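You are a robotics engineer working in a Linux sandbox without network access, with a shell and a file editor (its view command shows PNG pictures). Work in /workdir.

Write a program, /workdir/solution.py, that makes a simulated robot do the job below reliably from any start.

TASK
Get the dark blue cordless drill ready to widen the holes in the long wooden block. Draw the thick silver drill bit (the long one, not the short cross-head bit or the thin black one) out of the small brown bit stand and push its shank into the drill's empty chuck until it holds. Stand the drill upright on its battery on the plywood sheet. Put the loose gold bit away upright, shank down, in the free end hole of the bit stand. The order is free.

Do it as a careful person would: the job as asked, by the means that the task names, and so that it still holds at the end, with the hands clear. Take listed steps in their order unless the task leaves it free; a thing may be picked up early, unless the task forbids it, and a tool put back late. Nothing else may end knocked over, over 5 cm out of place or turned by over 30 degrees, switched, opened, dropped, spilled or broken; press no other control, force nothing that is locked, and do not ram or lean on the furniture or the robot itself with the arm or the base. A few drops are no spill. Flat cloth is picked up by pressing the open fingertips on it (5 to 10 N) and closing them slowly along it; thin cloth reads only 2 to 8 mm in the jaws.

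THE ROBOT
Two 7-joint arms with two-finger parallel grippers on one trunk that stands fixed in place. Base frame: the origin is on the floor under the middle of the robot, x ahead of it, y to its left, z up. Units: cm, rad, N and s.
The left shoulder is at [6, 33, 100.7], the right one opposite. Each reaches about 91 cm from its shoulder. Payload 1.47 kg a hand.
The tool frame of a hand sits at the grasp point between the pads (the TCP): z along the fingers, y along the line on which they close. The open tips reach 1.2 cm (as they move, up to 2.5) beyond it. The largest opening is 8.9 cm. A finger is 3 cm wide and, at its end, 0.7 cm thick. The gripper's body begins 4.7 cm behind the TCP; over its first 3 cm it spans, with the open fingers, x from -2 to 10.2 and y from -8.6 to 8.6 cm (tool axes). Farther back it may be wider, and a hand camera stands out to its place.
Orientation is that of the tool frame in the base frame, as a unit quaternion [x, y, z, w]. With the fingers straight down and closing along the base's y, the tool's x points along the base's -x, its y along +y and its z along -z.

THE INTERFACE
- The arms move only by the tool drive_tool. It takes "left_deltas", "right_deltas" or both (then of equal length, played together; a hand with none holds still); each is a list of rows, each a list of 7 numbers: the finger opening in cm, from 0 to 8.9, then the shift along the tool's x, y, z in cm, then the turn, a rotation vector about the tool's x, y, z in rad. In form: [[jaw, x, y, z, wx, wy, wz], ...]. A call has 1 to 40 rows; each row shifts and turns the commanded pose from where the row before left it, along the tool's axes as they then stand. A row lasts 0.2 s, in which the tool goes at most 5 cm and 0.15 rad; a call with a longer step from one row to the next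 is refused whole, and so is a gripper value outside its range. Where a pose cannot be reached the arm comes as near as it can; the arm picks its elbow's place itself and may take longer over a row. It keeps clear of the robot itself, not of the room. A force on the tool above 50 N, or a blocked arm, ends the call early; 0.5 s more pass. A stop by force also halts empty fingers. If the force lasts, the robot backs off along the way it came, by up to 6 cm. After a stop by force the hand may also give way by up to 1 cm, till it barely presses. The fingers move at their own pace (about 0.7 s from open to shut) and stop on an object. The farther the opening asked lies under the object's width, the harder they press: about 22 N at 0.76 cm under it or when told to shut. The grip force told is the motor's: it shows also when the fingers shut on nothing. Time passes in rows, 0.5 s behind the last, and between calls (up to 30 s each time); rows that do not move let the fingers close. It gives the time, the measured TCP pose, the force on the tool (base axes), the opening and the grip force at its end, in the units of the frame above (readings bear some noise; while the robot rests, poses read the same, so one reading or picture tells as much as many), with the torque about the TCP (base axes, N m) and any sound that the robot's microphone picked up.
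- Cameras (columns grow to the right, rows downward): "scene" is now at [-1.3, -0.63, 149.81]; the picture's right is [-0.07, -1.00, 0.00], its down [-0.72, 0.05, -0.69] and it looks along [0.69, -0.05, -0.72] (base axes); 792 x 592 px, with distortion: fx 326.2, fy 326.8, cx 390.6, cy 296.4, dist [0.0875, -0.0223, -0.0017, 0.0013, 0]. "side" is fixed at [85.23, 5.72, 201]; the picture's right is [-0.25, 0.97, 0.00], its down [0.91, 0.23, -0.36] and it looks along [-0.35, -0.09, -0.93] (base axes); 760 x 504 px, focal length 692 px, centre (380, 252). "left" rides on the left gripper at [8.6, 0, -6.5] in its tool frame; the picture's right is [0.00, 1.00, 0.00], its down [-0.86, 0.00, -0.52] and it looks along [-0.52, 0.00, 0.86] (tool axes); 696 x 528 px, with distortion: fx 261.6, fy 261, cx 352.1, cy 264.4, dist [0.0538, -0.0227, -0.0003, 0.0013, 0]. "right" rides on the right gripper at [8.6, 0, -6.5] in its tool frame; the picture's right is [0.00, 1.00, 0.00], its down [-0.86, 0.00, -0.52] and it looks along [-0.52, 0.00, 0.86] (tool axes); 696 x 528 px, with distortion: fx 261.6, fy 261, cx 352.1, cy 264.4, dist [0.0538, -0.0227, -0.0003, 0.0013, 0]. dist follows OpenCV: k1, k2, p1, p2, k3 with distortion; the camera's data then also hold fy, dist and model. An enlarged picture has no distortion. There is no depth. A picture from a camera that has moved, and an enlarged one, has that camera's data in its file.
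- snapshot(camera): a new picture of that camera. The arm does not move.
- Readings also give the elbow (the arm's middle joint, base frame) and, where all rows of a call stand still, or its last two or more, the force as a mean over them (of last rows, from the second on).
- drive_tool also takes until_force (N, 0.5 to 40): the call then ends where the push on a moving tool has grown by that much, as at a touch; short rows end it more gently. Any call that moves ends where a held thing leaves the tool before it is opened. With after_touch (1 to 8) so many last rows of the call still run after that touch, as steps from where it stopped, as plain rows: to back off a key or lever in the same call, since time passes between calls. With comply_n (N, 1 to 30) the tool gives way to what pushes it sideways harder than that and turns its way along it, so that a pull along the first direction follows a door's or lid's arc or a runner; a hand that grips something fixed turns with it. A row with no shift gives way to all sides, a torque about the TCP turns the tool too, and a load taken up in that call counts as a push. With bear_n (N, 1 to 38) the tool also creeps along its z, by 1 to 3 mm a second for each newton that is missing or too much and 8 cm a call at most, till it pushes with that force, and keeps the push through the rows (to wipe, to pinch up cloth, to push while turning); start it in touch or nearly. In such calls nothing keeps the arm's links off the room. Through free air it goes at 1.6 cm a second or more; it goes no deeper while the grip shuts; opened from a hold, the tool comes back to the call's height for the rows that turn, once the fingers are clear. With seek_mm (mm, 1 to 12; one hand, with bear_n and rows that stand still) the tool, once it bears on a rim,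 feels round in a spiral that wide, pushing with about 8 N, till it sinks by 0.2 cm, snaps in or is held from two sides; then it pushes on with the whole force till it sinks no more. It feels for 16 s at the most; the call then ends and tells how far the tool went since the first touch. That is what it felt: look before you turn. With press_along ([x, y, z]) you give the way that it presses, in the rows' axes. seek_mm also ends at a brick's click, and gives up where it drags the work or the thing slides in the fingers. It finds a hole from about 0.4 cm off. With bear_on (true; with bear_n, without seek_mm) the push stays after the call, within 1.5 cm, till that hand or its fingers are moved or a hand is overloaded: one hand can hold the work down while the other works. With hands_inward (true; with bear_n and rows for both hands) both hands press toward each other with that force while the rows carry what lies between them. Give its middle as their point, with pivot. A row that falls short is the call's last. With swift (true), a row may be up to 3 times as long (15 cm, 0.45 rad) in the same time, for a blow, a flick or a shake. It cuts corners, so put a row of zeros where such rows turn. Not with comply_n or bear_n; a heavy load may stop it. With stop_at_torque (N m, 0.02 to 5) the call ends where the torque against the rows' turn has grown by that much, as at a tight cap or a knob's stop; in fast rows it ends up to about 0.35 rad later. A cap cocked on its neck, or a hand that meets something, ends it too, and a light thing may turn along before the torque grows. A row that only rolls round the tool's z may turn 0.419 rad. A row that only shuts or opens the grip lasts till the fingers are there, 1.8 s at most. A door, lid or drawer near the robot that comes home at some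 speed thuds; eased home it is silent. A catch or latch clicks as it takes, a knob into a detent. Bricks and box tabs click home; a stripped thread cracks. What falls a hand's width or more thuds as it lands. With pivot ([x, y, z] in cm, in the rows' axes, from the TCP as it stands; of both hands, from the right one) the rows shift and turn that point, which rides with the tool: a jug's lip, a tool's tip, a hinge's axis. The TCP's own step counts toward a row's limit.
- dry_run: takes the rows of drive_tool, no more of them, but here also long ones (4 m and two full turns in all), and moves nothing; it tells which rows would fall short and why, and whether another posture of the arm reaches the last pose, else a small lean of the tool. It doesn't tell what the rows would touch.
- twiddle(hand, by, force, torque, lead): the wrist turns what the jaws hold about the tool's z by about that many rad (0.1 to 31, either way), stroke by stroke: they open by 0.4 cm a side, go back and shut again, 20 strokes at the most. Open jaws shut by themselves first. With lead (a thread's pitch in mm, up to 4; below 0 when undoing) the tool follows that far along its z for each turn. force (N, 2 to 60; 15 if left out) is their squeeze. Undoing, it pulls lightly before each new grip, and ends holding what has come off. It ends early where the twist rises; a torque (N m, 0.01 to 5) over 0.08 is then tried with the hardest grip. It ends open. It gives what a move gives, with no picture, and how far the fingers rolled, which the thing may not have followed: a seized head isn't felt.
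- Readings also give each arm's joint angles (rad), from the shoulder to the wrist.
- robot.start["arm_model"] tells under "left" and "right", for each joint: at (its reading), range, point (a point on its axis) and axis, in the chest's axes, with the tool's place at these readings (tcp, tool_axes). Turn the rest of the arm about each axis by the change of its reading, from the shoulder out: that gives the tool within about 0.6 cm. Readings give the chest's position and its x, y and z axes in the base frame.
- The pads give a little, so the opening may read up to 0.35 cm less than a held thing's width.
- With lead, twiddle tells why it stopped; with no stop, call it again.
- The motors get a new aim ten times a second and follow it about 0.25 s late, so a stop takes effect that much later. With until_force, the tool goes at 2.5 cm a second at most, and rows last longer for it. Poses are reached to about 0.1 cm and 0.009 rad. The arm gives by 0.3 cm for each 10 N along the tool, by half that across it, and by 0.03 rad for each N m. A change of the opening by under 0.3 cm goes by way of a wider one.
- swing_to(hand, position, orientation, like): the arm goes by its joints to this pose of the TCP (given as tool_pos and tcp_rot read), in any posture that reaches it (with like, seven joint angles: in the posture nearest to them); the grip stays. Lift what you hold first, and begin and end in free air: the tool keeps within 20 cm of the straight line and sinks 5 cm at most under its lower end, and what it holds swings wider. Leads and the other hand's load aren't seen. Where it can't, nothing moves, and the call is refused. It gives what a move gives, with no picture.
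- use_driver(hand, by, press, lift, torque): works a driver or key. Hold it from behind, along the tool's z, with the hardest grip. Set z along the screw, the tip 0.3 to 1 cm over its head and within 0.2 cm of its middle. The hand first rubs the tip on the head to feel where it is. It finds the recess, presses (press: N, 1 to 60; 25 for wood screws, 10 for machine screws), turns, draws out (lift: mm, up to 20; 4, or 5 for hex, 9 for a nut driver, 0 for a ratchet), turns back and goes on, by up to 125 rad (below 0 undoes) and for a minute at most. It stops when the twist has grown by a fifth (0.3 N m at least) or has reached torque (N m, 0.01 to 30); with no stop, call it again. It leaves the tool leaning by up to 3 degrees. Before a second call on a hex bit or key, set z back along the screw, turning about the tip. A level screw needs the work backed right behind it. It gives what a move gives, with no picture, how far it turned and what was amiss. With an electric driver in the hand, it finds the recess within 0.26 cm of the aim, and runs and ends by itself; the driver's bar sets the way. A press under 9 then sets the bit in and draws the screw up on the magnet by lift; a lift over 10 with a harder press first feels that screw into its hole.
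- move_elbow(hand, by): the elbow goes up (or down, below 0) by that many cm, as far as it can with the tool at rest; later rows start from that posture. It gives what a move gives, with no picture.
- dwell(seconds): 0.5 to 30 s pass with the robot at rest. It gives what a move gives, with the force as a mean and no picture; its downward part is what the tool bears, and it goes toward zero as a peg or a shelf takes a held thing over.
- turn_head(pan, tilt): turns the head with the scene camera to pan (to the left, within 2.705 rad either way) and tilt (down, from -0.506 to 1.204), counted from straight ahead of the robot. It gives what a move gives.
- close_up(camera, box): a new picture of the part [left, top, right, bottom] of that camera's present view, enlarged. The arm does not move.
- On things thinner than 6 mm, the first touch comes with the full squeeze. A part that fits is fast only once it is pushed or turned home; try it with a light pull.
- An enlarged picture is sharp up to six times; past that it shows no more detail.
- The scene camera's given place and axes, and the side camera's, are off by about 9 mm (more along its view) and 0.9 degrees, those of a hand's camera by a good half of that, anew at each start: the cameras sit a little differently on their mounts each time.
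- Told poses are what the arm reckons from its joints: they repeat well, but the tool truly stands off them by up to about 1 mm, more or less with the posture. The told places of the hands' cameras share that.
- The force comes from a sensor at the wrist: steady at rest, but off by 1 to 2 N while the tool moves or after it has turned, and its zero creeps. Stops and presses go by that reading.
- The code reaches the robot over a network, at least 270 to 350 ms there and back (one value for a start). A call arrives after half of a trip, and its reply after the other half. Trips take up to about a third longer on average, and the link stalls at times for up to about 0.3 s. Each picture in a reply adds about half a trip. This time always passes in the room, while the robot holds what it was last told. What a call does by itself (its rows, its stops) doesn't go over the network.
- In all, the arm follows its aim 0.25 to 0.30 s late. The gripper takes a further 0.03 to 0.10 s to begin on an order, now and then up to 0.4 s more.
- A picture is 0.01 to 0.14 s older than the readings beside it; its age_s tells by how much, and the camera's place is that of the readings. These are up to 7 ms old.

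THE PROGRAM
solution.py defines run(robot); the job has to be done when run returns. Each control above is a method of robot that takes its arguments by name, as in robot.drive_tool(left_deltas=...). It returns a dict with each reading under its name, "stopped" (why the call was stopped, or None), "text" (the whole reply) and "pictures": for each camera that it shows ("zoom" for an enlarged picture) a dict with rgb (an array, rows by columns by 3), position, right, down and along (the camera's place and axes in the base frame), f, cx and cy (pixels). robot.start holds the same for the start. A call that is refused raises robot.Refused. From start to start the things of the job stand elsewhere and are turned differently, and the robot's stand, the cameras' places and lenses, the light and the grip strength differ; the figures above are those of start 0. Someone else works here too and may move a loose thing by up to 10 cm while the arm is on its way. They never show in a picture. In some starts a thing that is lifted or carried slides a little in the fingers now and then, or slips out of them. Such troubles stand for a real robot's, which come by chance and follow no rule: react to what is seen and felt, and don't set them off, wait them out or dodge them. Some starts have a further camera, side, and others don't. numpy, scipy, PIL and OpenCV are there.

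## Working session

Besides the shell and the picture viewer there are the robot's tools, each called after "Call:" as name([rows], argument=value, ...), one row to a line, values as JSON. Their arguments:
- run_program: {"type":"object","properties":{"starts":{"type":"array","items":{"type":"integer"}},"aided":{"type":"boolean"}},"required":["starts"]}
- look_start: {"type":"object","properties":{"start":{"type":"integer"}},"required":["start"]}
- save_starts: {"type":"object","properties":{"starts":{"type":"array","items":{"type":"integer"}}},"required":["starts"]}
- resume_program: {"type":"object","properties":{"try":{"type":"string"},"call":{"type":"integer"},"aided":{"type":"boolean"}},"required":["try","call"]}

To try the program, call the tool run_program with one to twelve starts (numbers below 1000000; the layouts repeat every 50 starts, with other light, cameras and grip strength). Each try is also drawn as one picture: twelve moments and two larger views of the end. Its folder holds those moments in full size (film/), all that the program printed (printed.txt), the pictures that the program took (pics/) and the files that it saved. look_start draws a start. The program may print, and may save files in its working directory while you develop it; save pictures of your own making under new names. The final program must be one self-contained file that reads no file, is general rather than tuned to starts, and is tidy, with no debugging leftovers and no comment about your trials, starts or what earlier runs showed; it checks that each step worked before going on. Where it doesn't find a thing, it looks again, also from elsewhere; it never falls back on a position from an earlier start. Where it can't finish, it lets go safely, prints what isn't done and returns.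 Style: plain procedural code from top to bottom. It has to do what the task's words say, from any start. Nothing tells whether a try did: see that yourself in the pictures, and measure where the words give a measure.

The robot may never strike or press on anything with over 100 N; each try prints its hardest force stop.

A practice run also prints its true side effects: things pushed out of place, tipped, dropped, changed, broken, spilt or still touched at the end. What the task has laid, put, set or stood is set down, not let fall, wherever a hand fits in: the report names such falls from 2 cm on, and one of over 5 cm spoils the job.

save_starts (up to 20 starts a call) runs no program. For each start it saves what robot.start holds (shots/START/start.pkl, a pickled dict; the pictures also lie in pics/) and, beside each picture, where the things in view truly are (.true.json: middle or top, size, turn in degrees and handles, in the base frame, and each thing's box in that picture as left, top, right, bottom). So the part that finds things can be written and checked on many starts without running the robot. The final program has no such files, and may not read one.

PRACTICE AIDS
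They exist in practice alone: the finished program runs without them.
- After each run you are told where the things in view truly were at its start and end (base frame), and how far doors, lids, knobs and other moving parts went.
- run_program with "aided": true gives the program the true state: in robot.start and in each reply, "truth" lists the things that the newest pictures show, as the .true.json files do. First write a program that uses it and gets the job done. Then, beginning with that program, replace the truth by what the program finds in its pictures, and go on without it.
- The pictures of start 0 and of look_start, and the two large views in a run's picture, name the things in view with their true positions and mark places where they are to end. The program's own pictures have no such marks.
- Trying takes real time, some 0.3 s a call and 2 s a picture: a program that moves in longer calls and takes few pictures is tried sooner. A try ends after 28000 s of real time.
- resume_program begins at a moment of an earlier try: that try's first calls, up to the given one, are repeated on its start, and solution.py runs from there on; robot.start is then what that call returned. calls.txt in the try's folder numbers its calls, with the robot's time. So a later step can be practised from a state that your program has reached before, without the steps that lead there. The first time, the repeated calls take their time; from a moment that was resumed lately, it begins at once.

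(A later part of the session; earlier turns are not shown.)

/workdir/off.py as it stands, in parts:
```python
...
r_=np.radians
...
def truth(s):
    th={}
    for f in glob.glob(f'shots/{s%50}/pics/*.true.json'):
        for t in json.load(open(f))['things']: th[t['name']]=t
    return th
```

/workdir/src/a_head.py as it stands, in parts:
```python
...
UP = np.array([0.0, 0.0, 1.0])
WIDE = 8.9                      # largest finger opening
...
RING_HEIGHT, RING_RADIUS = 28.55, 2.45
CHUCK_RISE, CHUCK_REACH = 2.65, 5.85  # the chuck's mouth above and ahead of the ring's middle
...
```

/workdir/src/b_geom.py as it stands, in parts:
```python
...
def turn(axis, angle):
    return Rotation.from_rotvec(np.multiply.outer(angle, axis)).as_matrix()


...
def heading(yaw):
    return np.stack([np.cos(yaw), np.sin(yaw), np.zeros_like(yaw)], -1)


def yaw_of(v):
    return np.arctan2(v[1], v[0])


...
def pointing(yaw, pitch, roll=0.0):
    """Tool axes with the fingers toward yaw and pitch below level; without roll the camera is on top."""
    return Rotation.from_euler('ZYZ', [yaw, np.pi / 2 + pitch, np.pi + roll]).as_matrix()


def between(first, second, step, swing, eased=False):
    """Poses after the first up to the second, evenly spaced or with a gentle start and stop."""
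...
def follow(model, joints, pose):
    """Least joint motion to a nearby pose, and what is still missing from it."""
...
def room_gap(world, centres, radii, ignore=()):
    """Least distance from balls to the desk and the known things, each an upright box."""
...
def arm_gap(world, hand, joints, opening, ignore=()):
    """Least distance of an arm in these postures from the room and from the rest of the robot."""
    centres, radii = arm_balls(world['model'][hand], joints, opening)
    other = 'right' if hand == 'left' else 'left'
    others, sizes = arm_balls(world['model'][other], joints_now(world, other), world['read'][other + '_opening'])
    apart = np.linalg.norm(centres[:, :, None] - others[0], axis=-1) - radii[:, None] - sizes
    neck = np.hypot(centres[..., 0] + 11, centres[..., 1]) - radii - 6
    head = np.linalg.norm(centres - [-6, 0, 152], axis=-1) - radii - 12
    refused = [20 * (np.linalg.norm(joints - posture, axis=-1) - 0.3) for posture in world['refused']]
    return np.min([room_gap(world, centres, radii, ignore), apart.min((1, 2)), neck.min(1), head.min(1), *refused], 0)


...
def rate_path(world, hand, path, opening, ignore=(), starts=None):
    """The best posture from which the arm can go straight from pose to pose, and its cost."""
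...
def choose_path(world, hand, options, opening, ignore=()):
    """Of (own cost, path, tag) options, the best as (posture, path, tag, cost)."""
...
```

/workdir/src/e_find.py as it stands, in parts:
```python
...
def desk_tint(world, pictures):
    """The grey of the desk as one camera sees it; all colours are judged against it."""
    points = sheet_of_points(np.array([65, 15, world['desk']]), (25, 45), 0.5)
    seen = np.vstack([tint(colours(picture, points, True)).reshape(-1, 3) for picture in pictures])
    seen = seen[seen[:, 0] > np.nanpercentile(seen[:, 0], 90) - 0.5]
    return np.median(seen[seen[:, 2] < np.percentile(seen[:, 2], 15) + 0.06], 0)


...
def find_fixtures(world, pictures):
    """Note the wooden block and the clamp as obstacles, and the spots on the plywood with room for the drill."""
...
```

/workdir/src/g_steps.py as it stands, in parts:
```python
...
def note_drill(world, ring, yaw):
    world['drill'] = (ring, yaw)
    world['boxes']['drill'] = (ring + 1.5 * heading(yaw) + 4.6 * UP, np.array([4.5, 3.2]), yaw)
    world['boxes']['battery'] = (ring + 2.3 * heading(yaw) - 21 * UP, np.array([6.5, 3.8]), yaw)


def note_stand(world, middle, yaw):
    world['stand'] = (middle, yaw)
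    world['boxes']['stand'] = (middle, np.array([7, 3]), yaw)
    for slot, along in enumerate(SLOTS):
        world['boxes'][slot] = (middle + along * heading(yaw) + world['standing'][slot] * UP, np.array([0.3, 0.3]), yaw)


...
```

```bash
cd /workdir && cat src/dbg.py src/wrap.py x8.py off.py lg.sh mont.py
```

```text
# ---- development wrapper
import pickle, time, sys
np.set_printoptions(precision=2, suppress=True, linewidth=170)
class Spy:
    def __init__(s, r): s.r=r; s.start=r.start; s.Refused=r.Refused; s.n=0; s.last=r.start; s.log=[]
    def __getattr__(s, name):
        f=getattr(s.r,name)
        def g(**k):
            st=[]; fr=sys._getframe(1)
            while fr and fr.f_code.co_name not in('run','real_run'): st.append(fr.f_code.co_name); fr=fr.f_back
            try: r=f(**k)
            except s.Refused as e:
                print('   # REFUSED',name,e); raise
            s.n+=1
            h=k.get('hand') or ('left' if 'left_deltas' in k else 'right' if 'right_deltas' in k else None)
            if 't' in r: s.last=r
            s.log.append((s.n,name,{a:b for a,b in r.items() if a!='pictures'}))
            if h and 't' in r:
                ex={a[-11:]:b for a,b in r.items() if a not in s.start and 'joints allow' not in a and 'stopped' not in a and ('mean' not in a or h in a)}
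                print('   #',s.n,'<'.join(st[:4]),h[0],'t',r['t'],r[h+'_tool_pos'],'F',r[h+'_contact_force'],'op',r[h+'_opening'],r[h+'_finger_force'],'q',np.array(r[h+'_joint angles']).round(1),(r['stopped'] or '').replace('the force on the tool changed by as much as was asked','TOUCH').split('; the comm')[0][8:],ex or '')
            elif name in('snapshot','close_up'): print('   #',s.n,name,k)
            return r
        return g
def T(world,n):
    return [t for t in world['read']['truth'] if n in t['name']][0]
def tell(world,*names):
    for t in world['read'].get('truth',[]):
        if any(n in t['name'] for n in names): print('   T',*[v for k,v in t.items() if k in('name','centre','yaw','tilt','foot_top_z','now','axis')])
def rel(w,tag):
    try: t=T(w,'cordless'); P,R=pose_now(w,'left'); c=T(w,'chuck')
    except (IndexError,KeyError): return
    print('REL',tag,R.T@(np.array(c['pivot'])-P),'dz',round(t['centre'][2]-P[2],2),'yaw',round(np.degrees(wrap(np.radians(t['yaw'])-yaw_of(R[:,2])))),t['yaw'],'tilt',t['tilt'],'op',w['read']['left_opening'],force_now(w,'left'))
KEPT=[0]
def keep(name,w,*args):
    KEPT[0]+=1
    pickle.dump(({k:({a:b for a,b in v.items() if a!='pictures'} if k=='read' else v) for k,v in w.items() if k not in('robot','whole')},args),open(f'k{KEPT[0]:02d}_{name}.pkl','wb'))

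real_run=run
def run(robot):
    import contextlib, traceback
    with open('log.txt','w',buffering=1) as f, contextlib.redirect_stdout(f):
        try: real_run(robot)
        except Exception: traceback.print_exc(file=f); print('CRASH',file=sys.stderr)
r_=np.radians
def truthnow(w,*names):
    rest(w,'left',1); tell(w,*names)
def show(w,name,mid):
    head=w['whole']['scene']['place']
    out=[]
    for bg in ([62,32,75],[62,-6,75]):
        sight=unit(np.array(bg)-head); spot=head+42*sight; op=[]
        for k in range(0,360,20):
            for sg in (1,-1):
                z=turn(sight,r_(k))@unit(np.cross(sight,UP)); R=np.column_stack([np.cross(sg*sight,z),sg*sight,z]); op.append((0,[(spot-R@mid,R)],None))
        b=snap(w,'scene',spot,8)
        reach(w,'left',op,1); rest(w,'left',1); snap(w,'left'); p=snap(w,'scene',spot,8); truthnow(w,name)
        keep('show'+name,w,b,p,pose_now(w,'left'))
def run(robot):
    robot=Spy(robot); w=new_world(robot)
    survey(w); rest(w,'left',1); tell(w,'cordless','hole','gold'); H=T(w,'hole')
    e=carry_drill(w); e[2]=w['desk']+PLYWOOD_THICK+RING_HEIGHT
    w['boxes']['drill']=(e+4.6*UP,np.array([4,4]),0.); del w['boxes']['battery']
    pics=[snap(w,'left')]; set_jaw(w,'left',2.4)
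    pics+=[look_from(w,e-8*UP,r_(y),d,36,24) for y,d in((-90,60),(-20,45))]; truthnow(w,'chuck'); keep('drill2',w,pics,e)
    ring,yaw=find_drill(w,pics,sheet_of_points(e,(16,16),0.25)); note_drill(w,ring,yaw)
    g=ring-2.75*UP; R=pointing(yaw-np.pi/2,0.21)
    pr,_=reach(w,'right',[(0,[(g-10*R[:,2],R),(g,R)],0)],WIDE,['drill']); glide(w,'right',[pr[1]],2); set_jaw(w,'right',0)
    m=ring+CHUCK_RISE*UP+CHUCK_REACH*heading(yaw)
    pics=[look_from(w,(m+ring)/2,yaw+np.pi+r_(y),d,21,5) for y,d in((0,45),(0,17),(-35,30))]; truthnow(w,'chuck'); keep('chuck',w,pics,ring,yaw)
    d=T(w,'chuck'); ax=unit(d['axis']); m=np.array(d['pivot'])+3.45*ax
    mid,sy=w['stand']; across=sy+np.pi/2
    if heading(across)@(mid-[6,45,0])<0: across+=np.pi
    pics=[look_from(w,mid+2*UP,across,50,28,9),look_from(w,mid+2*UP,across+np.pi,80,28,9)]; truthnow(w,'stand','silver'); keep('stand',w,pics,mid,sy)
    H=T(w,'hole'); sy=r_(H['yaw']); hole=np.array(H['top'])+2.4*UP; w['standing']=[0,7.1,7.1,4.6]; note_stand(w,hole-5.25*heading(sy),sy)
    b=np.array(T(w,'silver')['centre'])+3*UP
    op=[(abs(90-p)*.1,[(b+8*UP,pointing(sy+k,r_(p))),(b,pointing(sy+k,r_(p)))],None) for k in(0,np.pi) for p in(90,75,60,105,120)]
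    op=[(c,[(a,R@turn(UP,0.)) for a,R in pa],t) for c,pa,t in op]
    p,_=reach(w,'left',op,2.4,[2]); rest(w,'left',1); keep('hover_silver',w,snap(w,'left'))
    glide(w,'left',[p[1]],1,until_force=5); set_jaw(w,'left',0); P,Rg=pose_now(w,'left'); e_=Rg.T@(b-7.7*UP-P); d_=Rg.T@-UP
    glide(w,'left',[p[0]],0.7); w['standing'][2]=0; note_stand(w,*w['stand']); shift_by(w,'left',10*UP)
    show(w,'silver',e_/2)
    R0=Rotation.align_vectors([-ax],[d_])[0].as_matrix(); op=[]
    for k in range(0,360,15):
        R=turn(ax,r_(k))@R0; op.append((2*(1-R[2,0]),[(m+7*ax-R@e_,R),(m+1.2*ax-R@e_,R),(m-2.5*ax-R@e_,R)],None))
    p,_=reach(w,'left',op,0.8,['drill']); rest(w,'left',1); snap(w,'left'); glide(w,'left',[p[1]],1); keep('before',w,snap(w,'left',m,3)); truthnow(w,'silver','chuck')
    shift_by(w,'left',-ax*3,0.1,until_force=3); tell(w,'silver','chuck')
    play(w,'left',[np.zeros(6)]*5,bear_n=20,seek_mm=5,press_along=d_.tolist()); tell(w,'silver','chuck')
    rest(w,'left',3); shift_by(w,'left',ax*1,0.05,until_force=5); tell(w,'silver','chuck')
    set_jaw(w,'left',3); shift_by(w,'left',ax*8); set_jaw(w,'right',WIDE); glide(w,'right',[pr[0]],2)
    w['boxes']['bit']=(m+3.6*ax+.5*UP,np.array([3.7,.5]),yaw); park_right(w)
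    pics=[look_from(w,m,yaw+np.pi/2,d,25,9) for d in(70,40)]; truthnow(w,'silver','chuck'); keep('fitted',w,pics)
    set_jaw(w,'left',1.6)
    pics=[look_from(w,np.array([58,15,75.]),r_(y),d,45,60) for y,d in((-90,70),(0,85))]; truthnow(w,'gold'); keep('goldfar',w,pics)
    g=T(w,'gold'); d=heading(r_(g['yaw']-90)); d*=np.sign(d[0]); c=np.array(g['centre'])
    R=pointing(yaw_of(-d),r_(87),np.pi); op=[]
    for k in (2.5,1.5,0.7,3.5):
        t=c+k*d; t[2]=w['desk']+2.5; op.append((abs(k-2.5),[(t+9*UP,R),(t,R)],None))
    p,_=reach(w,'left',op,1.6,['stand']); rest(w,'left',1); pic=snap(w,'left',c,7); truthnow(w,'gold'); keep('goldnear',w,pic,c)
    glide(w,'left',[(p[1][0]+1*UP,R)],1,until_force=4); shift_by(w,'left',-2*UP,0.1,until_force=3); print('predicted',p[1][0],pose_now(w,'left')[0])
    set_jaw(w,'left',0); P,R=pose_now(w,'left'); e_=R.T@(c-4.75*d-P); e_[1]=0; d_=R.T@-d
    shift_by(w,'left',14*UP,1); show(w,'gold',e_/2)
    R0=Rotation.align_vectors([-UP],[d_])[0].as_matrix(); op=[]
    for k in range(0,360,10):
        R=turn(UP,r_(k))@R0; op.append((0,[(hole+9*UP-R@e_,R),(hole+1*UP-R@e_,R),(hole-2*UP-R@e_,R)],None))
    p,_=reach(w,'left',op,1.4); R=p[0][1]; rest(w,'left',1); keep('hover_gold',w,snap(w,'left'),snap(w,'scene',hole,10))
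    glide(w,'left',[p[1]],1.5,until_force=3); snap(w,'scene',hole,10); truthnow(w,'gold','hole')
    shift_by(w,'left',-3.8*UP,0.1,until_force=2.5); tell(w,'gold','hole')
    set_jaw(w,'left',1.6); tell(w,'gold','hole'); shift_by(w,'left',-2*R[:,2],1); shift_by(w,'left',9*UP)
    mid=w['stand'][0]
    pics=[look_from(w,mid+2*UP,across,50,28,9),look_from(w,mid+2*UP,across+np.pi,80,28,9)]; truthnow(w,'stand','gold'); keep('stand2',w,pics,mid,sy)
import glob,json,pickle,time,sys
for f in sorted(glob.glob('src/[a-z]_*.py')): exec(compile(open(f).read(),f,'exec'))
np.set_printoptions(precision=2,suppress=True,linewidth=190)
r_=np.radians
from mont import mont
class Fake:
    def __init__(s,n): s.start=pickle.load(open(f'shots/{n}/start.pkl','rb'))
def truth(s):
    th={}
    for f in glob.glob(f'shots/{s%50}/pics/*.true.json'):
        for t in json.load(open(f))['things']: th[t['name']]=t
    return th
grep -v "travel<\|snapshot\|close_up\|play<rest<look\|play<rest<survey\|rest<truthnow" $1/log.txt | sed 's/ q \[[^]]*\]//; s/play<//; s/glide<shift_by/sh/; s/rest<set_jaw/jaw/; s/_mean force//; s/(left hand)//' | cut -c1-${2:-200}
import sys,cv2,numpy as np
def mont(ims,out,cols=4,w=400):
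    ims=[cv2.imread(i) if isinstance(i,str) else i for i in ims]
    h=int(w*ims[0].shape[0]/ims[0].shape[1])
    ims=[cv2.resize(i,(w,h),interpolation=cv2.INTER_AREA if i.shape[1]>w else cv2.INTER_CUBIC) for i in ims]
    while len(ims)%cols: ims.append(np.zeros_like(ims[0]))
    cv2.imwrite(out,np.vstack([np.hstack(ims[i:i+cols]) for i in range(0,len(ims),cols)]))
if __name__=='__main__':
    mont(sys.argv[4:],sys.argv[1],int(sys.argv[2]),int(sys.argv[3]))
```

```bash
cd /workdir && ls runs/017_start38 runs/017_start38/pics && sh lg.sh runs/017_start38 180 | head -90; python mont.py v/m.png 4 450 $(ls runs/017_start38/pics/*.png | tail -16)
```

```text
runs/017_start38:
calls.txt
film
film.png
k01_drill2.pkl
k02_chuck.pkl
k03_stand.pkl
k04_hover_silver.pkl
k05_showsilver.pkl
k06_showsilver.pkl
log.txt
pics
printed.txt
solution.py

runs/017_start38/pics:
000_left.json
000_left.png
000_right.json
000_right.png
000_scene.json
000_scene.png
000_side.json
000_side.png
007_left.json
007_left.png
012_left.json
012_left.png
017_left.json
017_left.png
022_left.json
022_left.png
027_left.json
027_left.png
032_left.json
032_left.png
037_left.json
037_left.png
042_left.json
042_left.png
043_scene.json
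043_scene.png
053_left.json
053_left.png
075_left.json
075_left.png
081_zoom.json
081_zoom.png
085_zoom.json
085_zoom.png
095_zoom.json
095_zoom.png
100_zoom.json
100_zoom.png
105_zoom.json
105_zoom.png
111_zoom.json
111_zoom.png
115_zoom.json
115_zoom.png
121_left.json
121_left.png
127_zoom.json
127_zoom.png
131_left.json
131_left.png
132_zoom.json
132_zoom.png
134_zoom.json
134_zoom.png
137_left.json
137_left.png
138_zoom.json
138_zoom.png
block [ 52.4  -12.8   85.03] 0.0 1.4699187
clamp [36.   -3.6  80.93] 150.0 0.709541
ply [ 55.28 -33.92  76.13] 259 [ 46.   -44.    76.13] [ 63.   -29.    76.13]
drill [ 60.    25.2  103.48] 268.0 1.8886335
ring [ 60.04  25.32 103.48] 0.120556496
stand [54.    3.6  78.33] 174.0 0.6921908
   # 36 rest l t 62.5 [58.01, 43.23, 116.76] F [0.3, -0.3, -0.2] op 8.89 0.1  {'': [0.32, -0.29, -0.06]}
   T cordless angle drill [60.0, 23.1, 94.4] -90.0 0 [80.6, 108.1]
   T gold drill bit [49.8, 10.0, 75.3] 90.0 90 [75.0, 75.7]
   T first bit stand hole 175.0
   # 41 rest<carry_drill l t 75.0 [54.35, 20.91, 105.07] F [1.0, 0.0, -0.3] op 8.89 0.0  {'': [1.06, 0.04, -0.27]}
ring [ 59.96  25.24 103.48] 0.2156065
   # 43 glide<carry_drill l t 77.3 [60.16, 25.33, 102.33] F [-0.9, -0.2, -0.6] op 8.89 0.0  
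   # 44 jaw<carry_drill l t 79.3 [60.36, 25.03, 102.52] F [4.3, -3.3, 1.1] op 5.81 27.9  {'': [3.13, -2.38, 0.74]}
REL grip [ 3.21  2.13 -2.14] dz -8.14 yaw -120 -82.0 tilt 1 op 5.81 [ 4.3 -3.3  1.1]
   # 45 glide<carry_drill l t 83.6 [60.22, 25.66, 115.06] F [1.2, -0.1, -15.7] op 5.77 26.0  
REL carry [ 2.94  2.2  -1.95] dz -8.38 yaw -118 -80.0 tilt 1 op 5.77 [  1.2  -0.1 -15.7]
   # 46 glide<carry_drill l t 92.6 [57.82, -29.25, 115.18] F [0.2, 0.1, -15.2] op 5.77 26.0  
REL carry [ 2.94  2.1  -1.86] dz -8.4 yaw -118 162.0 tilt 2 op 5.77 [  0.2   0.1 -15.2]
   # 47 glide<carry_drill l t 97.5 [58.13, -28.99, 106.58] F [0.8, 0.0, -15.5] op 5.69 23.8  
REL carry [ 2.8   2.13 -1.65] dz -8.6 yaw -116 164.0 tilt 3 op 5.69 [  0.8   0.  -15.5]
   # 48 sh<carry_drill l t 101.5 [58.29, -28.93, 104.42] F [-0.3, 0.1, -10.7] op 5.69 24.0 in row 16 : TOUCH 
   # 49 sh<carry_drill l t 103.1 [58.17, -28.91, 104.38] F [-1.2, 1.4, -4.2] op 5.69 24.3  
REL down [ 2.81  2.16 -1.66] dz -8.6 yaw -115 165.0 tilt 3 op 5.69 [-1.2  1.4 -4.2]
   # 50 jaw<carry_drill l t 105.6 [58.24, -28.91, 104.21] F [-0.4, -0.4, -8.0] op 6.79 0.0  {'': [-0.3, 0.02, -8.56]}
   # 51 sh<carry_drill l t 107.6 [58.03, -29.13, 102.98] F [-3.6, -0.8, 2.9] op 6.86 2.0  
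   # 52 rest<ease_off<carry_drill l t 109.1 [58.03, -29.13, 102.94] F [-3.4, -0.8, 3.0] op 6.86 1.7  {'': [-3.46, -0.78, 3.05]}
   # 53 sh<ease_off l t 111.6 [57.69, -29.2, 102.74] F [-0.3, 0.0, 0.0] op 6.83 0.1  
   # 54 rest<ease_off<carry_drill l t 113.2 [57.7, -29.19, 102.76] F [-0.4, -0.2, 0.1] op 6.83 0.0  {'': [-0.31, -0.24, -0.01]}
   # 55 jaw<carry_drill l t 115.1 [57.67, -29.21, 102.75] F [-0.2, -0.3, 0.0] op 8.89 0.0  {'': [-0.28, -0.21, 0.05]}
   # 56 sh<carry_drill l t 116.2 [57.67, -29.21, 102.76] F [-0.3, -0.1, 0.1] op 8.89 0.1  {'': [-0.17, -0.26, 0.17]}
   # 57 rest<ease_off<carry_drill l t 117.7 [57.68, -29.21, 102.75] F [-0.1, -0.3, -0.1] op 8.89 0.2  {'': [-0.16, -0.29, 0.11]}
   # 58 sh<carry_drill l t 119.8 [56.23, -21.24, 102.82] F [-0.2, -0.1, 0.4] op 8.89 0.1  
REL free [6.54 2.38 4.7 ] dz -7.24 yaw -107 173.0 tilt 0 op 8.89 [-0.2 -0.1  0.4]
   # 60 jaw l t 122.4 [56.22, -21.27, 102.82] F [0.0, -0.1, 0.1] op 2.38 0.1  {'': [-0.17, -0.05, 0.29]}
   T drill chuck [53.4, -27.9, 107.4] [-0.99, 0.13, 0.0] -19.6
drill [ 57.5  -28.25 104.68] 176.0 2.217163
ring [ 57.5  -28.41 104.68] 0.31063613
   # 70 glide r t 140.9 [57.64, -28.27, 101.89] F [-0.6, -0.2, -0.2] op 8.89 0.0  
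   # 71 jaw r t 142.9 [57.56, -28.39, 101.88] F [-3.5, -0.5, 0.3] op 5.85 28.0  {'': [-2.82, -0.66, 0.35]}
   T drill chuck [53.7, -27.9, 107.4] [-0.99, 0.13, 0.0] -19.6
   T first bit stand hole 175.0
   T thick silver drill bit [55.6, 3.4, 80.7] 175.0 0 [76.0, 85.5]
   T bit stand [53.9, 3.6, 76.7] -95.0 0 [75.0, 78.4]
   # 96 rest l t 188.8 [55.62, 3.42, 91.7] F [0.1, -0.1, 0.1] op 2.38 0.0  {'': [0.25, -0.09, 0.12]}
   # 98 glide l t 193.5 [55.63, 3.32, 83.66] F [0.2, 0.3, 0.0] op 2.38 0.0  
   # 99 jaw l t 195.3 [55.64, 3.33, 83.71] F [0.1, 0.1, 0.3] op 0.82 28.1  {'': [0.2, 0.04, 0.2]}
   # 100 glide l t 198.6 [55.68, 3.31, 91.79] F [-0.1, -0.1, 0.1] op 0.82 27.9  
   # 101 sh l t 200.8 [55.61, 3.36, 101.67] F [0.2, 0.0, -0.5] op 0.82 28.4  
   # 104 rest<show l t 205.3 [23.9, 16.45, 122.07] F [-0.7, -0.4, -0.2] op 0.74 27.5  {'': [-0.67, -0.21, -0.21]}
   T thick silver drill bit [23.6, 13.8, 120.7] 140.0 63 [118.1, 123.3]
   # 110 rest<show l t 210.9 [26.13, 1.09, 119.78] F [-0.8, -0.2, -0.3] op 0.7 28.1  {'': [-0.8, -0.2, -0.22]}
   T thick silver drill bit [25.0, -1.5, 119.0] 132.0 75 [117.3, 120.8]
   # REFUSED swing_to it found no way there; nothing moved
   # REFUSED swing_to it found no way there; nothing moved
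   # REFUSED swing_to it found no way there; nothing moved
   # REFUSED swing_to it found no way there; nothing moved
   # REFUSED swing_to it found no way there; nothing moved
   # REFUSED swing_to it found no way there; nothing moved
Traceback (most recent call last):
  File "solution.py", line 796, in run
    try: real_run(robot)
         ~~~~~~~~^^^^^^^
  File "solution.py", line 765, in run
    p,_=reach(w,'left',op,0.8,['drill']); rest(w,'left',1); snap(w,'left'); glide(w,'left',[p[1]],1); keep('before',w,snap(w,'left',m,3)); truthnow(w,'silver','chuck')
        ~~~~~^^^^^^^^^^^^^^^^^^^^^^^^^^^
  File "solution.py", line 326, in reach
    raise Trouble(f'the {hand} arm cannot swing there')
<run_path>.Trouble: the left arm cannot swing there
```

View /workdir/v/m.png

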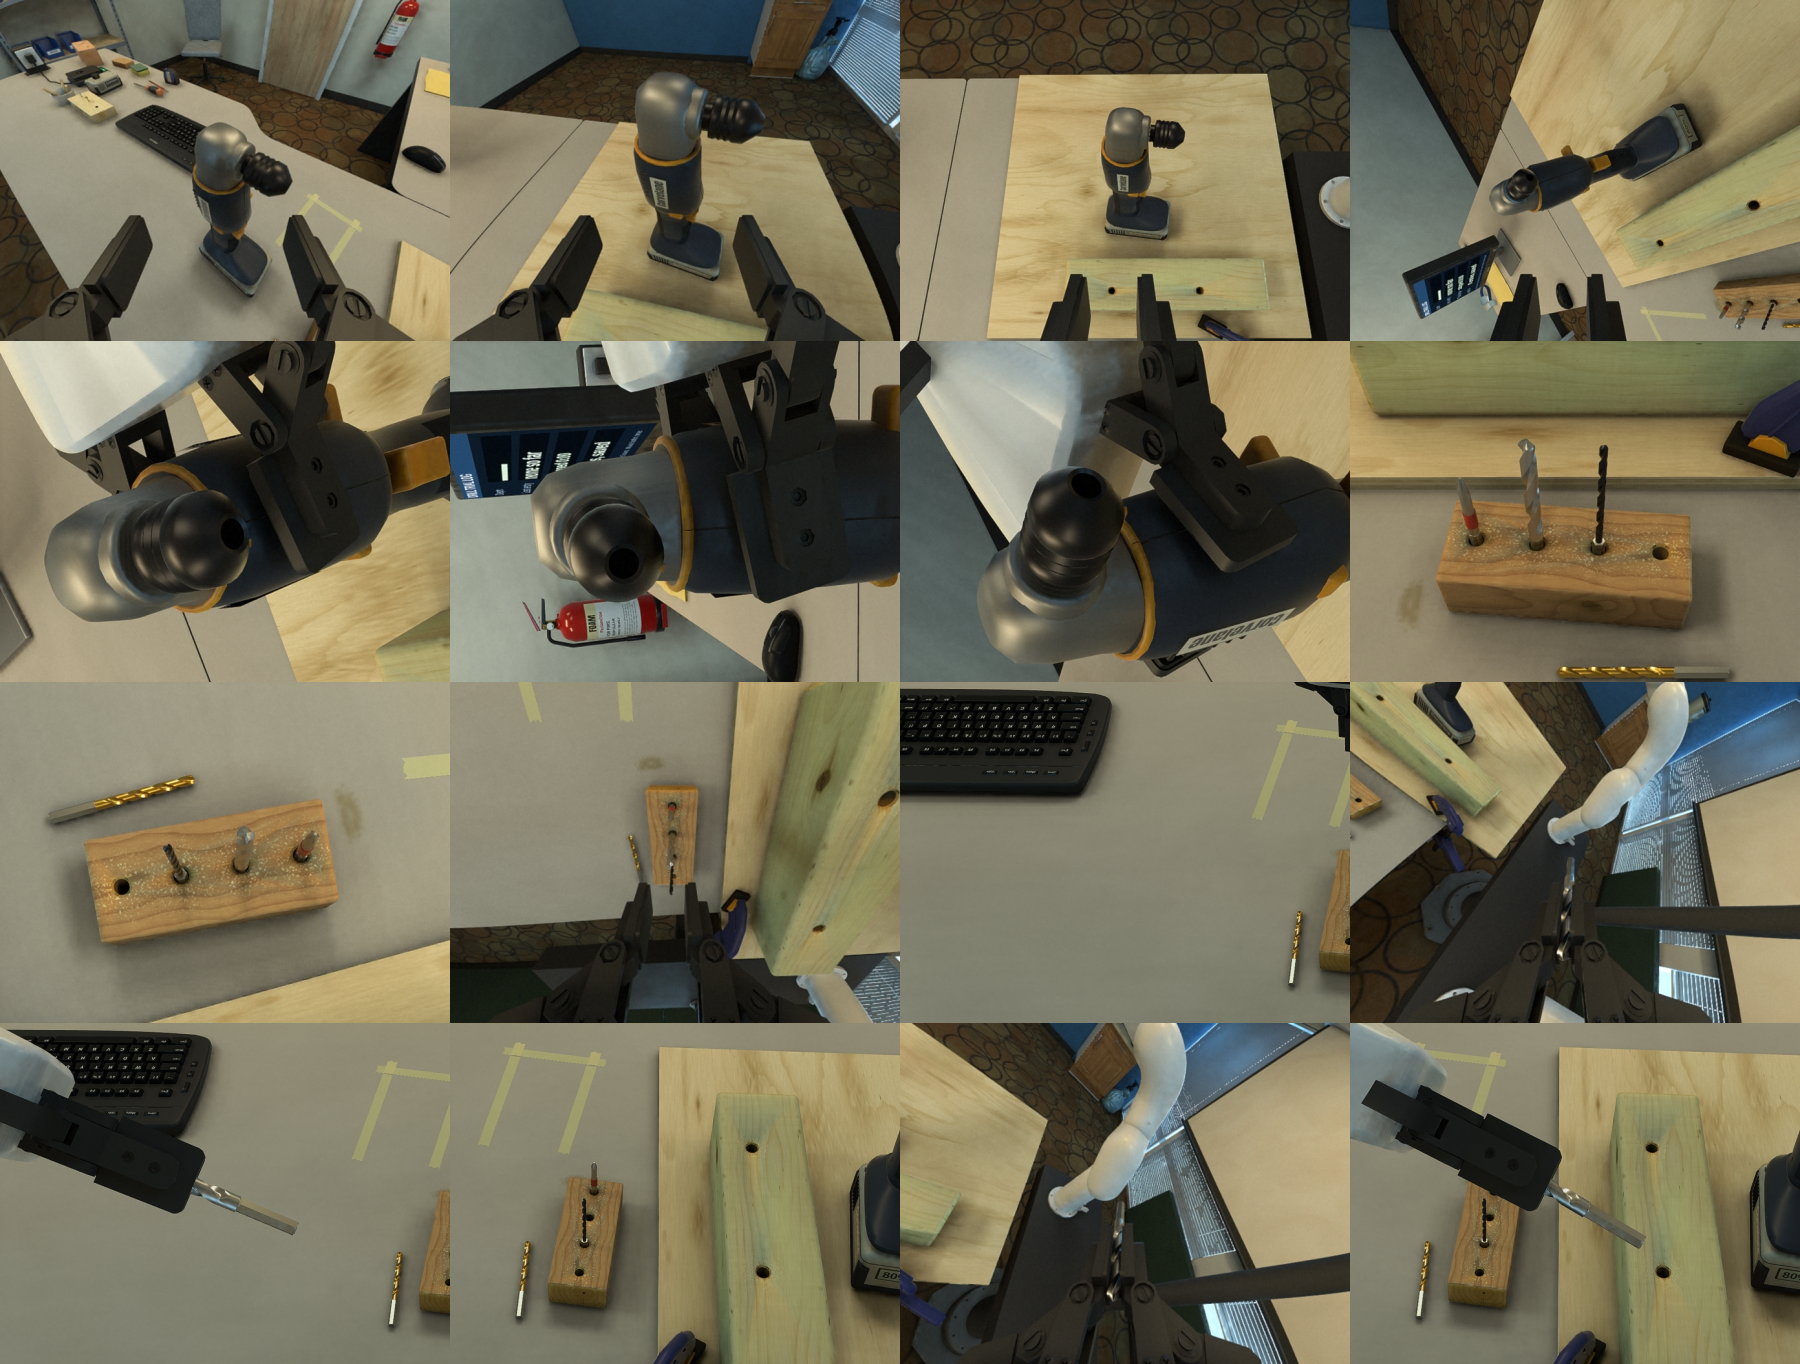

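View /workdir/start0/pics/000_scene.png

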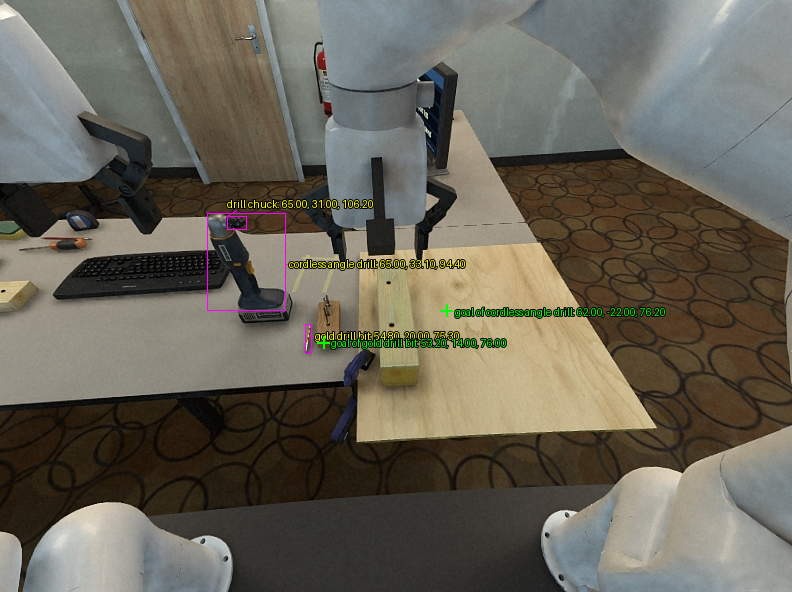

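```bash
cd /workdir && python - <<'E'
s=open('src/b_geom.py').read()
s=s.replace("""    neck = np.hypot(centres[..., 0] + 11, centres[..., 1]) - radii - 6
    head = np.linalg.norm(centres - [-6, 0, 152], axis=-1) - radii - 12
""","""    neck = np.hypot(centres[..., 0] + 11, centres[..., 1]) - radii - 6
    head = np.linalg.norm(centres - [-6, 0, 152], axis=-1) - radii - 12
    above = centres - world['model'][other]['point'][0]
    shoulder = np.linalg.norm(np.maximum(above, [-np.inf, -np.inf, 0]), axis=-1) - radii - 15
""").replace("""    return np.min([room_gap(world, centres, radii, ignore), apart.min((1, 2)), neck.min(1), head.min(1), *refused], 0)""",
"""    return np.min([room_gap(world, centres, radii, ignore), apart.min((1, 2)), np.min([neck, head, shoulder], (0, 2)), *refused], 0)""")
open('src/b_geom.py','w').write(s)
E
cat > t6.py <<'E'
exec(open('off.py').read())
w,(pics,ring,yaw)=pickle.load(open('runs/017_start38/k02_chuck.pkl','rb'))
print(w['model']['right']['point'][0], w['boxes'].keys())
import copy
for xy in ((58,-29),(58,-20),(63,-29),(63,-20)):
  for yw in (110,120,130,140,150,160,170):
    ring=np.array([*xy,104.7]); yaw=r_(yw); note_drill(w,ring,yaw)
    w['read']['left_joint angles']=[1.134, -0.52, -0.391, 1.398, -0.241, 2.217, -2.498]
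    g=ring-2.75*UP; R=pointing(yaw-np.pi/2,0.21)
    out=[]
    try:
        q,p,_,c=choose_path(w,'right',[(0,[(g-10*R[:,2],R),(g,R)],0)],WIDE,['drill']); out.append(round(c,1))
        q=q[None]
        for pose in between(p[0],p[1],3,.1): q,_=follow(w['model']['right'],q,pose)
        w['read']['right_joint angles']=q[0]
    except Trouble: out.append('R fail')
    ax=heading(yaw); m=ring+CHUCK_RISE*UP+CHUCK_REACH*ax; e_=np.array([0,0,7.7]); d_=np.array([0,0,1.])
    R0=Rotation.align_vectors([-ax],[d_])[0].as_matrix(); op=[]
    for k in range(0,360,15):
        R=turn(ax,r_(k))@R0; op.append((2*(1-R[2,0]),[(m+7*ax-R@e_,R),(m+1.2*ax-R@e_,R),(m-2.5*ax-R@e_,R)],R[2,0]))
    try:
        q,p,t,c=choose_path(w,'left',op,0.8,['drill']); out+= [round(c,1),round(t,2),q]
    except Trouble: out.append('L fail')
    print(xy,yw,*out)
E
python t6.py
```

```text
[  5.99 -33.   100.71] dict_keys(['block', 'clamp', 'drill', 'stand', 0, 1, 2, 3, 'battery'])
(58, -29) 110 0.9 0.4 1.0 [ 0.41  0.07  0.17  2.19  2.27  0.9  -2.44]
(58, -29) 120 0.5 0.8 1.0 [ 0.52  0.35  0.11  2.31 -0.47 -1.11  0.18]
(58, -29) 130 0.3 0.8 1.0 [ 0.9   0.3  -0.03  2.39 -0.   -1.12 -0.08]
(58, -29) 140 0.5 0.8 0.98 [ 1.15  0.35 -0.02  2.31  0.48 -1.12 -0.38]
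(58, -29) 150 0.6 0.8 1.0 [ 1.74  0.52 -0.5   2.11  0.92 -1.02 -0.28]
(58, -29) 160 0.2 1.2 1.0 [ 1.58  0.23 -0.3   2.03 -1.96  1.05  2.28]
(58, -29) 170 0.0 L fail
(58, -20) 110 1.6 0.6 1.0 [ 1.29 -0.09 -0.91  2.35  2.07  1.   -2.39]
(58, -20) 120 0.6 0.5 0.97 [ 0.67 -0.19 -0.13  2.47  2.44  0.83 -2.39]
(58, -20) 130 0.2 1.0 1.0 [ 0.52  0.16  0.14  2.61 -0.23 -1.2  -0.03]
(58, -20) 140 0.3 1.0 0.98 [ 1.24  0.17 -0.28  2.6   0.28 -1.2  -0.23]
(58, -20) 150 0.6 0.9 1.0 [ 1.71  0.29 -0.52  2.46  0.75 -1.15 -0.18]
(58, -20) 160 0.6 0.9 1.0 [ 1.81  0.46 -0.49  2.17  1.17 -1.13 -0.49]
(58, -20) 170 0.2 1.1 0.98 [ 0.99  0.16  0.4   2.14 -1.86  1.33  2.13]
(63, -29) 110 0.4 0.4 1.0 [ 0.82  0.21 -0.32  2.05  2.22  0.97 -2.34]
(63, -29) 120 0.1 0.7 0.97 [ 0.6   0.1   0.06  2.13  2.56  0.75 -2.44]
(63, -29) 130 0.3 0.8 1.0 [ 0.77  0.38 -0.    2.26 -0.13 -1.07 -0.03]
(63, -29) 140 0.8 0.7 0.98 [ 1.04  0.4  -0.04  2.22  0.35 -1.07 -0.33]
(63, -29) 150 0.4 0.7 1.0 [ 1.17  0.51  0.04  2.01  0.78 -1.11 -0.44]
(63, -29) 160 0.1 1.2 1.0 [ 1.21  0.27 -0.01  1.96 -2.06  1.02  2.28]
(63, -29) 170 0.0 L fail
(63, -20) 110 1.5 0.5 1.0 [ 1.08  0.12 -0.79  2.2   2.08  1.15 -2.28]
(63, -20) 120 0.5 0.5 0.97 [ 0.94 -0.06 -0.46  2.33  2.36  0.86 -2.34]
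(63, -20) 130 0.0 0.9 1.0 [ 0.44  0.25  0.12  2.46 -0.35 -1.16  0.03]
(63, -20) 140 0.7 0.8 0.98 [ 0.84  0.23 -0.01  2.49  0.15 -1.16 -0.23]
(63, -20) 150 0.5 0.8 1.0 [ 1.36  0.32 -0.3   2.38  0.61 -1.13 -0.18]
(63, -20) 160 0.2 0.8 1.0 [ 1.54  0.47 -0.32  2.12  1.03 -1.12 -0.49]
(63, -20) 170 0.1 1.2 0.98 [ 0.81  0.21  0.46  2.08 -1.95  1.27  2.13]
```

```bash
cd /workdir && cat > t7.py <<'E'
exec(open('off.py').read())
import io,contextlib
for s in (0,7,3,5,13,17,18,21,27,29,33,34,36,38):
    w,pics,poses,t0,t1=pickle.load(open(f'v/sv{s}.pkl','rb'))
    w.setdefault('refused',[]); w['standing']=[7.1]*4
    with contextlib.redirect_stdout(io.StringIO()):
        w['grey'] = {'left': desk_tint(w, pics[:-1]), 'scene': desk_tint(w, pics[-1:])}
        w['boxes']={}; find_fixtures(w,pics)
    th=truth(s); c=np.array(th['cordless angle drill']['centre']); yw=r_(th['cordless angle drill']['yaw'])
    ring=c-2*heading(yw); ring[2]=75+RING_HEIGHT; note_drill(w,ring,yw)
    st=th['bit stand']; note_stand(w,np.array(st['centre'])+1.7*UP,r_(st['yaw']+90))
    pickle.dump({k:v for k,v in w.items() if k not in('robot','whole')},open(f'v/w{s}.pkl','wb'))
    print(s,ring,np.degrees(yw))
    spots=w['spots']
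    for slant,pitch in ((95,.21),(95,.35),(105,.21),(105,.28),(110,.35),(120,.21),(120,.28),(120,.35)):
        options=[]
        for wish,hy in itertools.product(((58,-24),(53,-20)),(240,250,260)):
            spot = spots[np.linalg.norm(spots[:, :2] - wish, axis=1).argmin()]
            tool, last = pointing(yw + np.radians(slant), pitch), pointing(np.radians(hy), pitch)
            grip, end = ring - 1.05 * UP + 0.3 * tool[:, 2], spot + (RING_HEIGHT - 1.05) * UP
            path = [(grip - 8 * tool[:, 2], tool), (grip, tool), (grip + 13 * UP, tool), (end + 12 * UP, last), (end + 2.5 * UP, last),
                (end - 2 * UP, last), (end - 2 * UP - 8 * heading(yaw_of(last[:, 2])), last)]
            options.append((0.1*(hy-240),path,(spot[:2],hy)))
        try: q,p,t,cst=choose_path(w,'left',options,WIDE,['drill']); print('   ',slant,pitch,t[1],round(cst,1),end=' |')
        except Trouble: print('   ',slant,pitch,'--',end=' |')
    print()
E
time python t7.py
```

```text
Traceback (most recent call last):
  File "/workdir/t7.py", line 11, in <module>
    st=th['bit stand']; note_stand(w,np.array(st['centre'])+1.7*UP,r_(st['yaw']+90))
       ~~^^^^^^^^^^^^^
KeyError: 'bit stand'

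real	0m2.672s
user	0m3.564s
sys	0m0.184s
```

```bash
cd /workdir && python - <<'E'
exec(open('off.py').read())
for k,v in truth(0).items(): print(k,v)
E
```

```text
drill chuck {'name': 'drill chuck', 'centre': [65.0, 31.0, 106.2], 'moves': 'turns', 'axis': [0.0, -1.0, 0.0], 'pivot': [65.0, 32.7, 106.2], 'now': -0.0, 'shut_open': [0.0, 360.0], 'box': [369, 375, 387, 390]}
cordless angle drill {'name': 'cordless angle drill', 'centre': [65.0, 33.1, 94.4], 'size': [11.9, 7.0, 27.4], 'yaw': -90.0, 'tilt': 0, 'foot_top_z': [80.6, 108.1], 'box': [354, 287, 412, 395]}
plywood sheet {'name': 'plywood sheet', 'top': [62.0, -22.0, 76.2], 'size': [54.0, 40.0], 'yaw': 90.0}
gold drill bit {'name': 'gold drill bit', 'centre': [54.8, 20.0, 75.3], 'size': [0.7, 0.7, 9.5], 'yaw': 90.0, 'tilt': 90, 'foot_top_z': [75.0, 75.7], 'box': [326, 240, 330, 271]}
first bit stand hole {'name': 'first bit stand hole', 'top': [53.2, 14.0, 76.0], 'size': [0.9, 0.9], 'yaw': -177.0}
```

```bash
cd /workdir && sed -i "s/    st=th\['bit stand'\].*/    st=th['first bit stand hole']; note_stand(w,np.array(st['top'])+2.4*UP-5.25*heading(r_(st['yaw'])),r_(st['yaw']))/" t7.py && time python t7.py
```

```text
0 [ 65.    35.1  103.55] -90.0
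    95 0.21 260 16.5 |    95 0.35 250 3.6 |    105 0.21 -- |    105 0.28 -- |    110 0.35 -- |    120 0.21 -- |    120 0.28 -- |    120 0.35 260 10.8 |
7 [ 65.    35.1  103.55] -90.0
    95 0.21 250 12.9 |    95 0.35 250 3.1 |    105 0.21 -- |    105 0.28 -- |    110 0.35 -- |    120 0.21 -- |    120 0.28 -- |    120 0.35 260 10.6 |
3 [ 65.    25.1  103.55] -90.0
    95 0.21 -- |    95 0.35 -- |    105 0.21 -- |    105 0.28 -- |    110 0.35 -- |    120 0.21 -- |    120 0.28 -- |    120 0.35 -- |
5 [ 60.    30.1  103.55] -90.0
    95 0.21 -- |    95 0.35 260 3.8 |    105 0.21 -- |    105 0.28 250 6.6 |    110 0.35 260 5.4 |    120 0.21 -- |    120 0.28 -- |    120 0.35 260 10.6 |
13 [ 65.    30.1  103.55] -90.0
    95 0.21 250 9.5 |    95 0.35 -- |    105 0.21 -- |    105 0.28 -- |    110 0.35 260 9.8 |    120 0.21 -- |    120 0.28 -- |    120 0.35 260 9.8 |
17 [ 70.    35.1  103.55] -90.0
    95 0.21 260 3.9 |    95 0.35 -- |    105 0.21 260 4.7 |    105 0.28 260 3.8 |    110 0.35 260 3.7 |    120 0.21 -- |    120 0.28 -- |    120 0.35 260 11.6 |
18 [ 65.    25.1  103.55] -90.0
    95 0.21 260 13.0 |    95 0.35 -- |    105 0.21 260 14.4 |    105 0.28 260 13.4 |    110 0.35 -- |    120 0.21 -- |    120 0.28 -- |    120 0.35 -- |
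21 [ 65.    30.1  103.55] -90.0
    95 0.21 250 4.3 |    95 0.35 -- |    105 0.21 -- |    105 0.28 -- |    110 0.35 260 9.6 |    120 0.21 -- |    120 0.28 -- |    120 0.35 250 9.2 |
27 [ 65.    30.1  103.55] -90.0
    95 0.21 260 5.0 |    95 0.35 -- |    105 0.21 -- |    105 0.28 -- |    110 0.35 260 8.7 |    120 0.21 -- |    120 0.28 -- |    120 0.35 260 8.5 |
29 [ 65.    25.1  103.55] -90.0
    95 0.21 260 13.0 |    95 0.35 -- |    105 0.21 260 14.5 |    105 0.28 260 13.2 |    110 0.35 -- |    120 0.21 -- |    120 0.28 -- |    120 0.35 -- |
33 [ 60.    30.1  103.55] -90.0
    95 0.21 -- |    95 0.35 260 8.6 |    105 0.21 -- |    105 0.28 -- |    110 0.35 -- |    120 0.21 -- |    120 0.28 -- |    120 0.35 260 10.2 |
34 [ 70.    25.1  103.55] -90.0
    95 0.21 -- |    95 0.35 -- |    105 0.21 -- |    105 0.28 -- |    110 0.35 -- |    120 0.21 -- |    120 0.28 -- |    120 0.35 -- |
36 [ 70.    25.1  103.55] -90.0
    95 0.21 -- |    95 0.35 -- |    105 0.21 -- |    105 0.28 -- |    110 0.35 -- |    120 0.21 -- |    120 0.28 -- |    120 0.35 -- |
38 [ 60.    25.1  103.55] -90.0
    95 0.21 -- |    95 0.35 -- |    105 0.21 -- |    105 0.28 -- |    110 0.35 -- |    120 0.21 -- |    120 0.28 -- |    120 0.35 -- |
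real	3m44.084s
user	3m51.819s
sys	0m0.301s
```

```bash
cd /workdir && cat > t7.py <<'E'
exec(open('off.py').read())
for s in (0,3,5,13,17,18,21,33,34,36,38):
    w=pickle.load(open(f'v/w{s}.pkl','rb')); ring,yw=w['drill']
    print(s,ring[:2],end=' ')
    spots=w['spots']
    for slant,pitch in ((95,.21),(95,.35),(105,.21),(105,.35),(120,.35)):
        options=[]
        for wish,hy in itertools.product(((58,-24),),(260,275,290,305)):
            spot = spots[np.linalg.norm(spots[:, :2] - wish, axis=1).argmin()]
            tool, last = pointing(yw + np.radians(slant), pitch), pointing(np.radians(hy), pitch)
            grip, end = ring - 1.05 * UP + 0.3 * tool[:, 2], spot + (RING_HEIGHT - 1.05) * UP
            path = [(grip - 8 * tool[:, 2], tool), (grip, tool), (grip + 13 * UP, tool), (end + 12 * UP, last), (end + 2.5 * UP, last),
                (end - 2 * UP, last), (end - 2 * UP - 8 * heading(yaw_of(last[:, 2])), last)]
            options.append((0.03*(hy-260),path,(spot[:2],hy)))
        try: q,p,t,cst=choose_path(w,'left',options,WIDE,['drill']); print('   ',slant,pitch,t[1],round(cst,1),end=' ')
        except Trouble: print('   ',slant,pitch,'--',end=' ')
        print('(%.1f)'%rate_path(w,'left',path[:3],WIDE,['drill'])[1],end='|')
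    print()
E
time python t7.py
```

```text
0 [65.  35.1]     95 0.21 260 14.5 (1.3)|    95 0.35 260 1.6 (0.9)|    105 0.21 290 2.2 (0.8)|    105 0.35 305 3.5 (0.7)|    120 0.35 275 4.2 (0.8)|
3 [65.  25.1]     95 0.21 290 2.5 (0.7)|    95 0.35 290 3.3 (0.6)|    105 0.21 290 2.5 (0.6)|    105 0.35 305 3.1 (0.6)|    120 0.35 290 2.9 (0.6)|
5 [60.  30.1]     95 0.21 305 3.5 (1.8)|    95 0.35 260 1.8 (1.3)|    105 0.21 290 4.4 (1.3)|    105 0.35 305 3.2 (0.6)|    120 0.35 305 3.0 (1.1)|
13 [65.  30.1]     95 0.21 275 13.1 (1.0)|    95 0.35 -- (1.1)|    105 0.21 275 13.2 (0.8)|    105 0.35 260 8.6 (1.2)|    120 0.35 260 7.8 (1.1)|
17 [70.  35.1]     95 0.21 260 1.9 (0.7)|    95 0.35 -- (1.6)|    105 0.21 290 2.1 (0.7)|    105 0.35 290 3.1 (0.7)|    120 0.35 290 2.8 (0.6)|
18 [65.  25.1]     95 0.21 290 2.5 (0.7)|    95 0.35 290 3.0 (0.6)|    105 0.21 305 4.7 (0.6)|    105 0.35 290 2.7 (0.6)|    120 0.35 290 2.9 (1.2)|
21 [65.  30.1]     95 0.21 260 3.1 (0.9)|    95 0.35 -- (1.0)|    105 0.21 290 3.7 (0.7)|    105 0.35 275 4.1 (1.1)|    120 0.35 260 10.2 (0.7)|
33 [60.  30.1]     95 0.21 -- (1.9)|    95 0.35 260 6.6 (1.4)|    105 0.21 -- (1.4)|    105 0.35 -- (0.6)|    120 0.35 260 8.2 (1.4)|
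34 [70.  25.1]     95 0.21 290 2.2 (0.7)|    95 0.35 290 2.0 (0.8)|    105 0.21 290 2.2 (0.7)|    105 0.35 305 2.7 (0.6)|    120 0.35 -- (0.7)|
36 [70.  25.1]     95 0.21 275 10.9 (0.7)|    95 0.35 -- (0.9)|    105 0.21 275 11.4 (0.7)|    105 0.35 -- (0.6)|    120 0.35 -- (1.6)|
38 [60.  25.1]     95 0.21 290 3.3 (1.4)|    95 0.35 -- (0.8)|    105 0.21 290 2.7 (0.7)|    105 0.35 290 6.6 (0.7)|    120 0.35 275 5.4 (0.8)|
real	1m14.501s
user	1m6.949s
sys	0m6.320s
```

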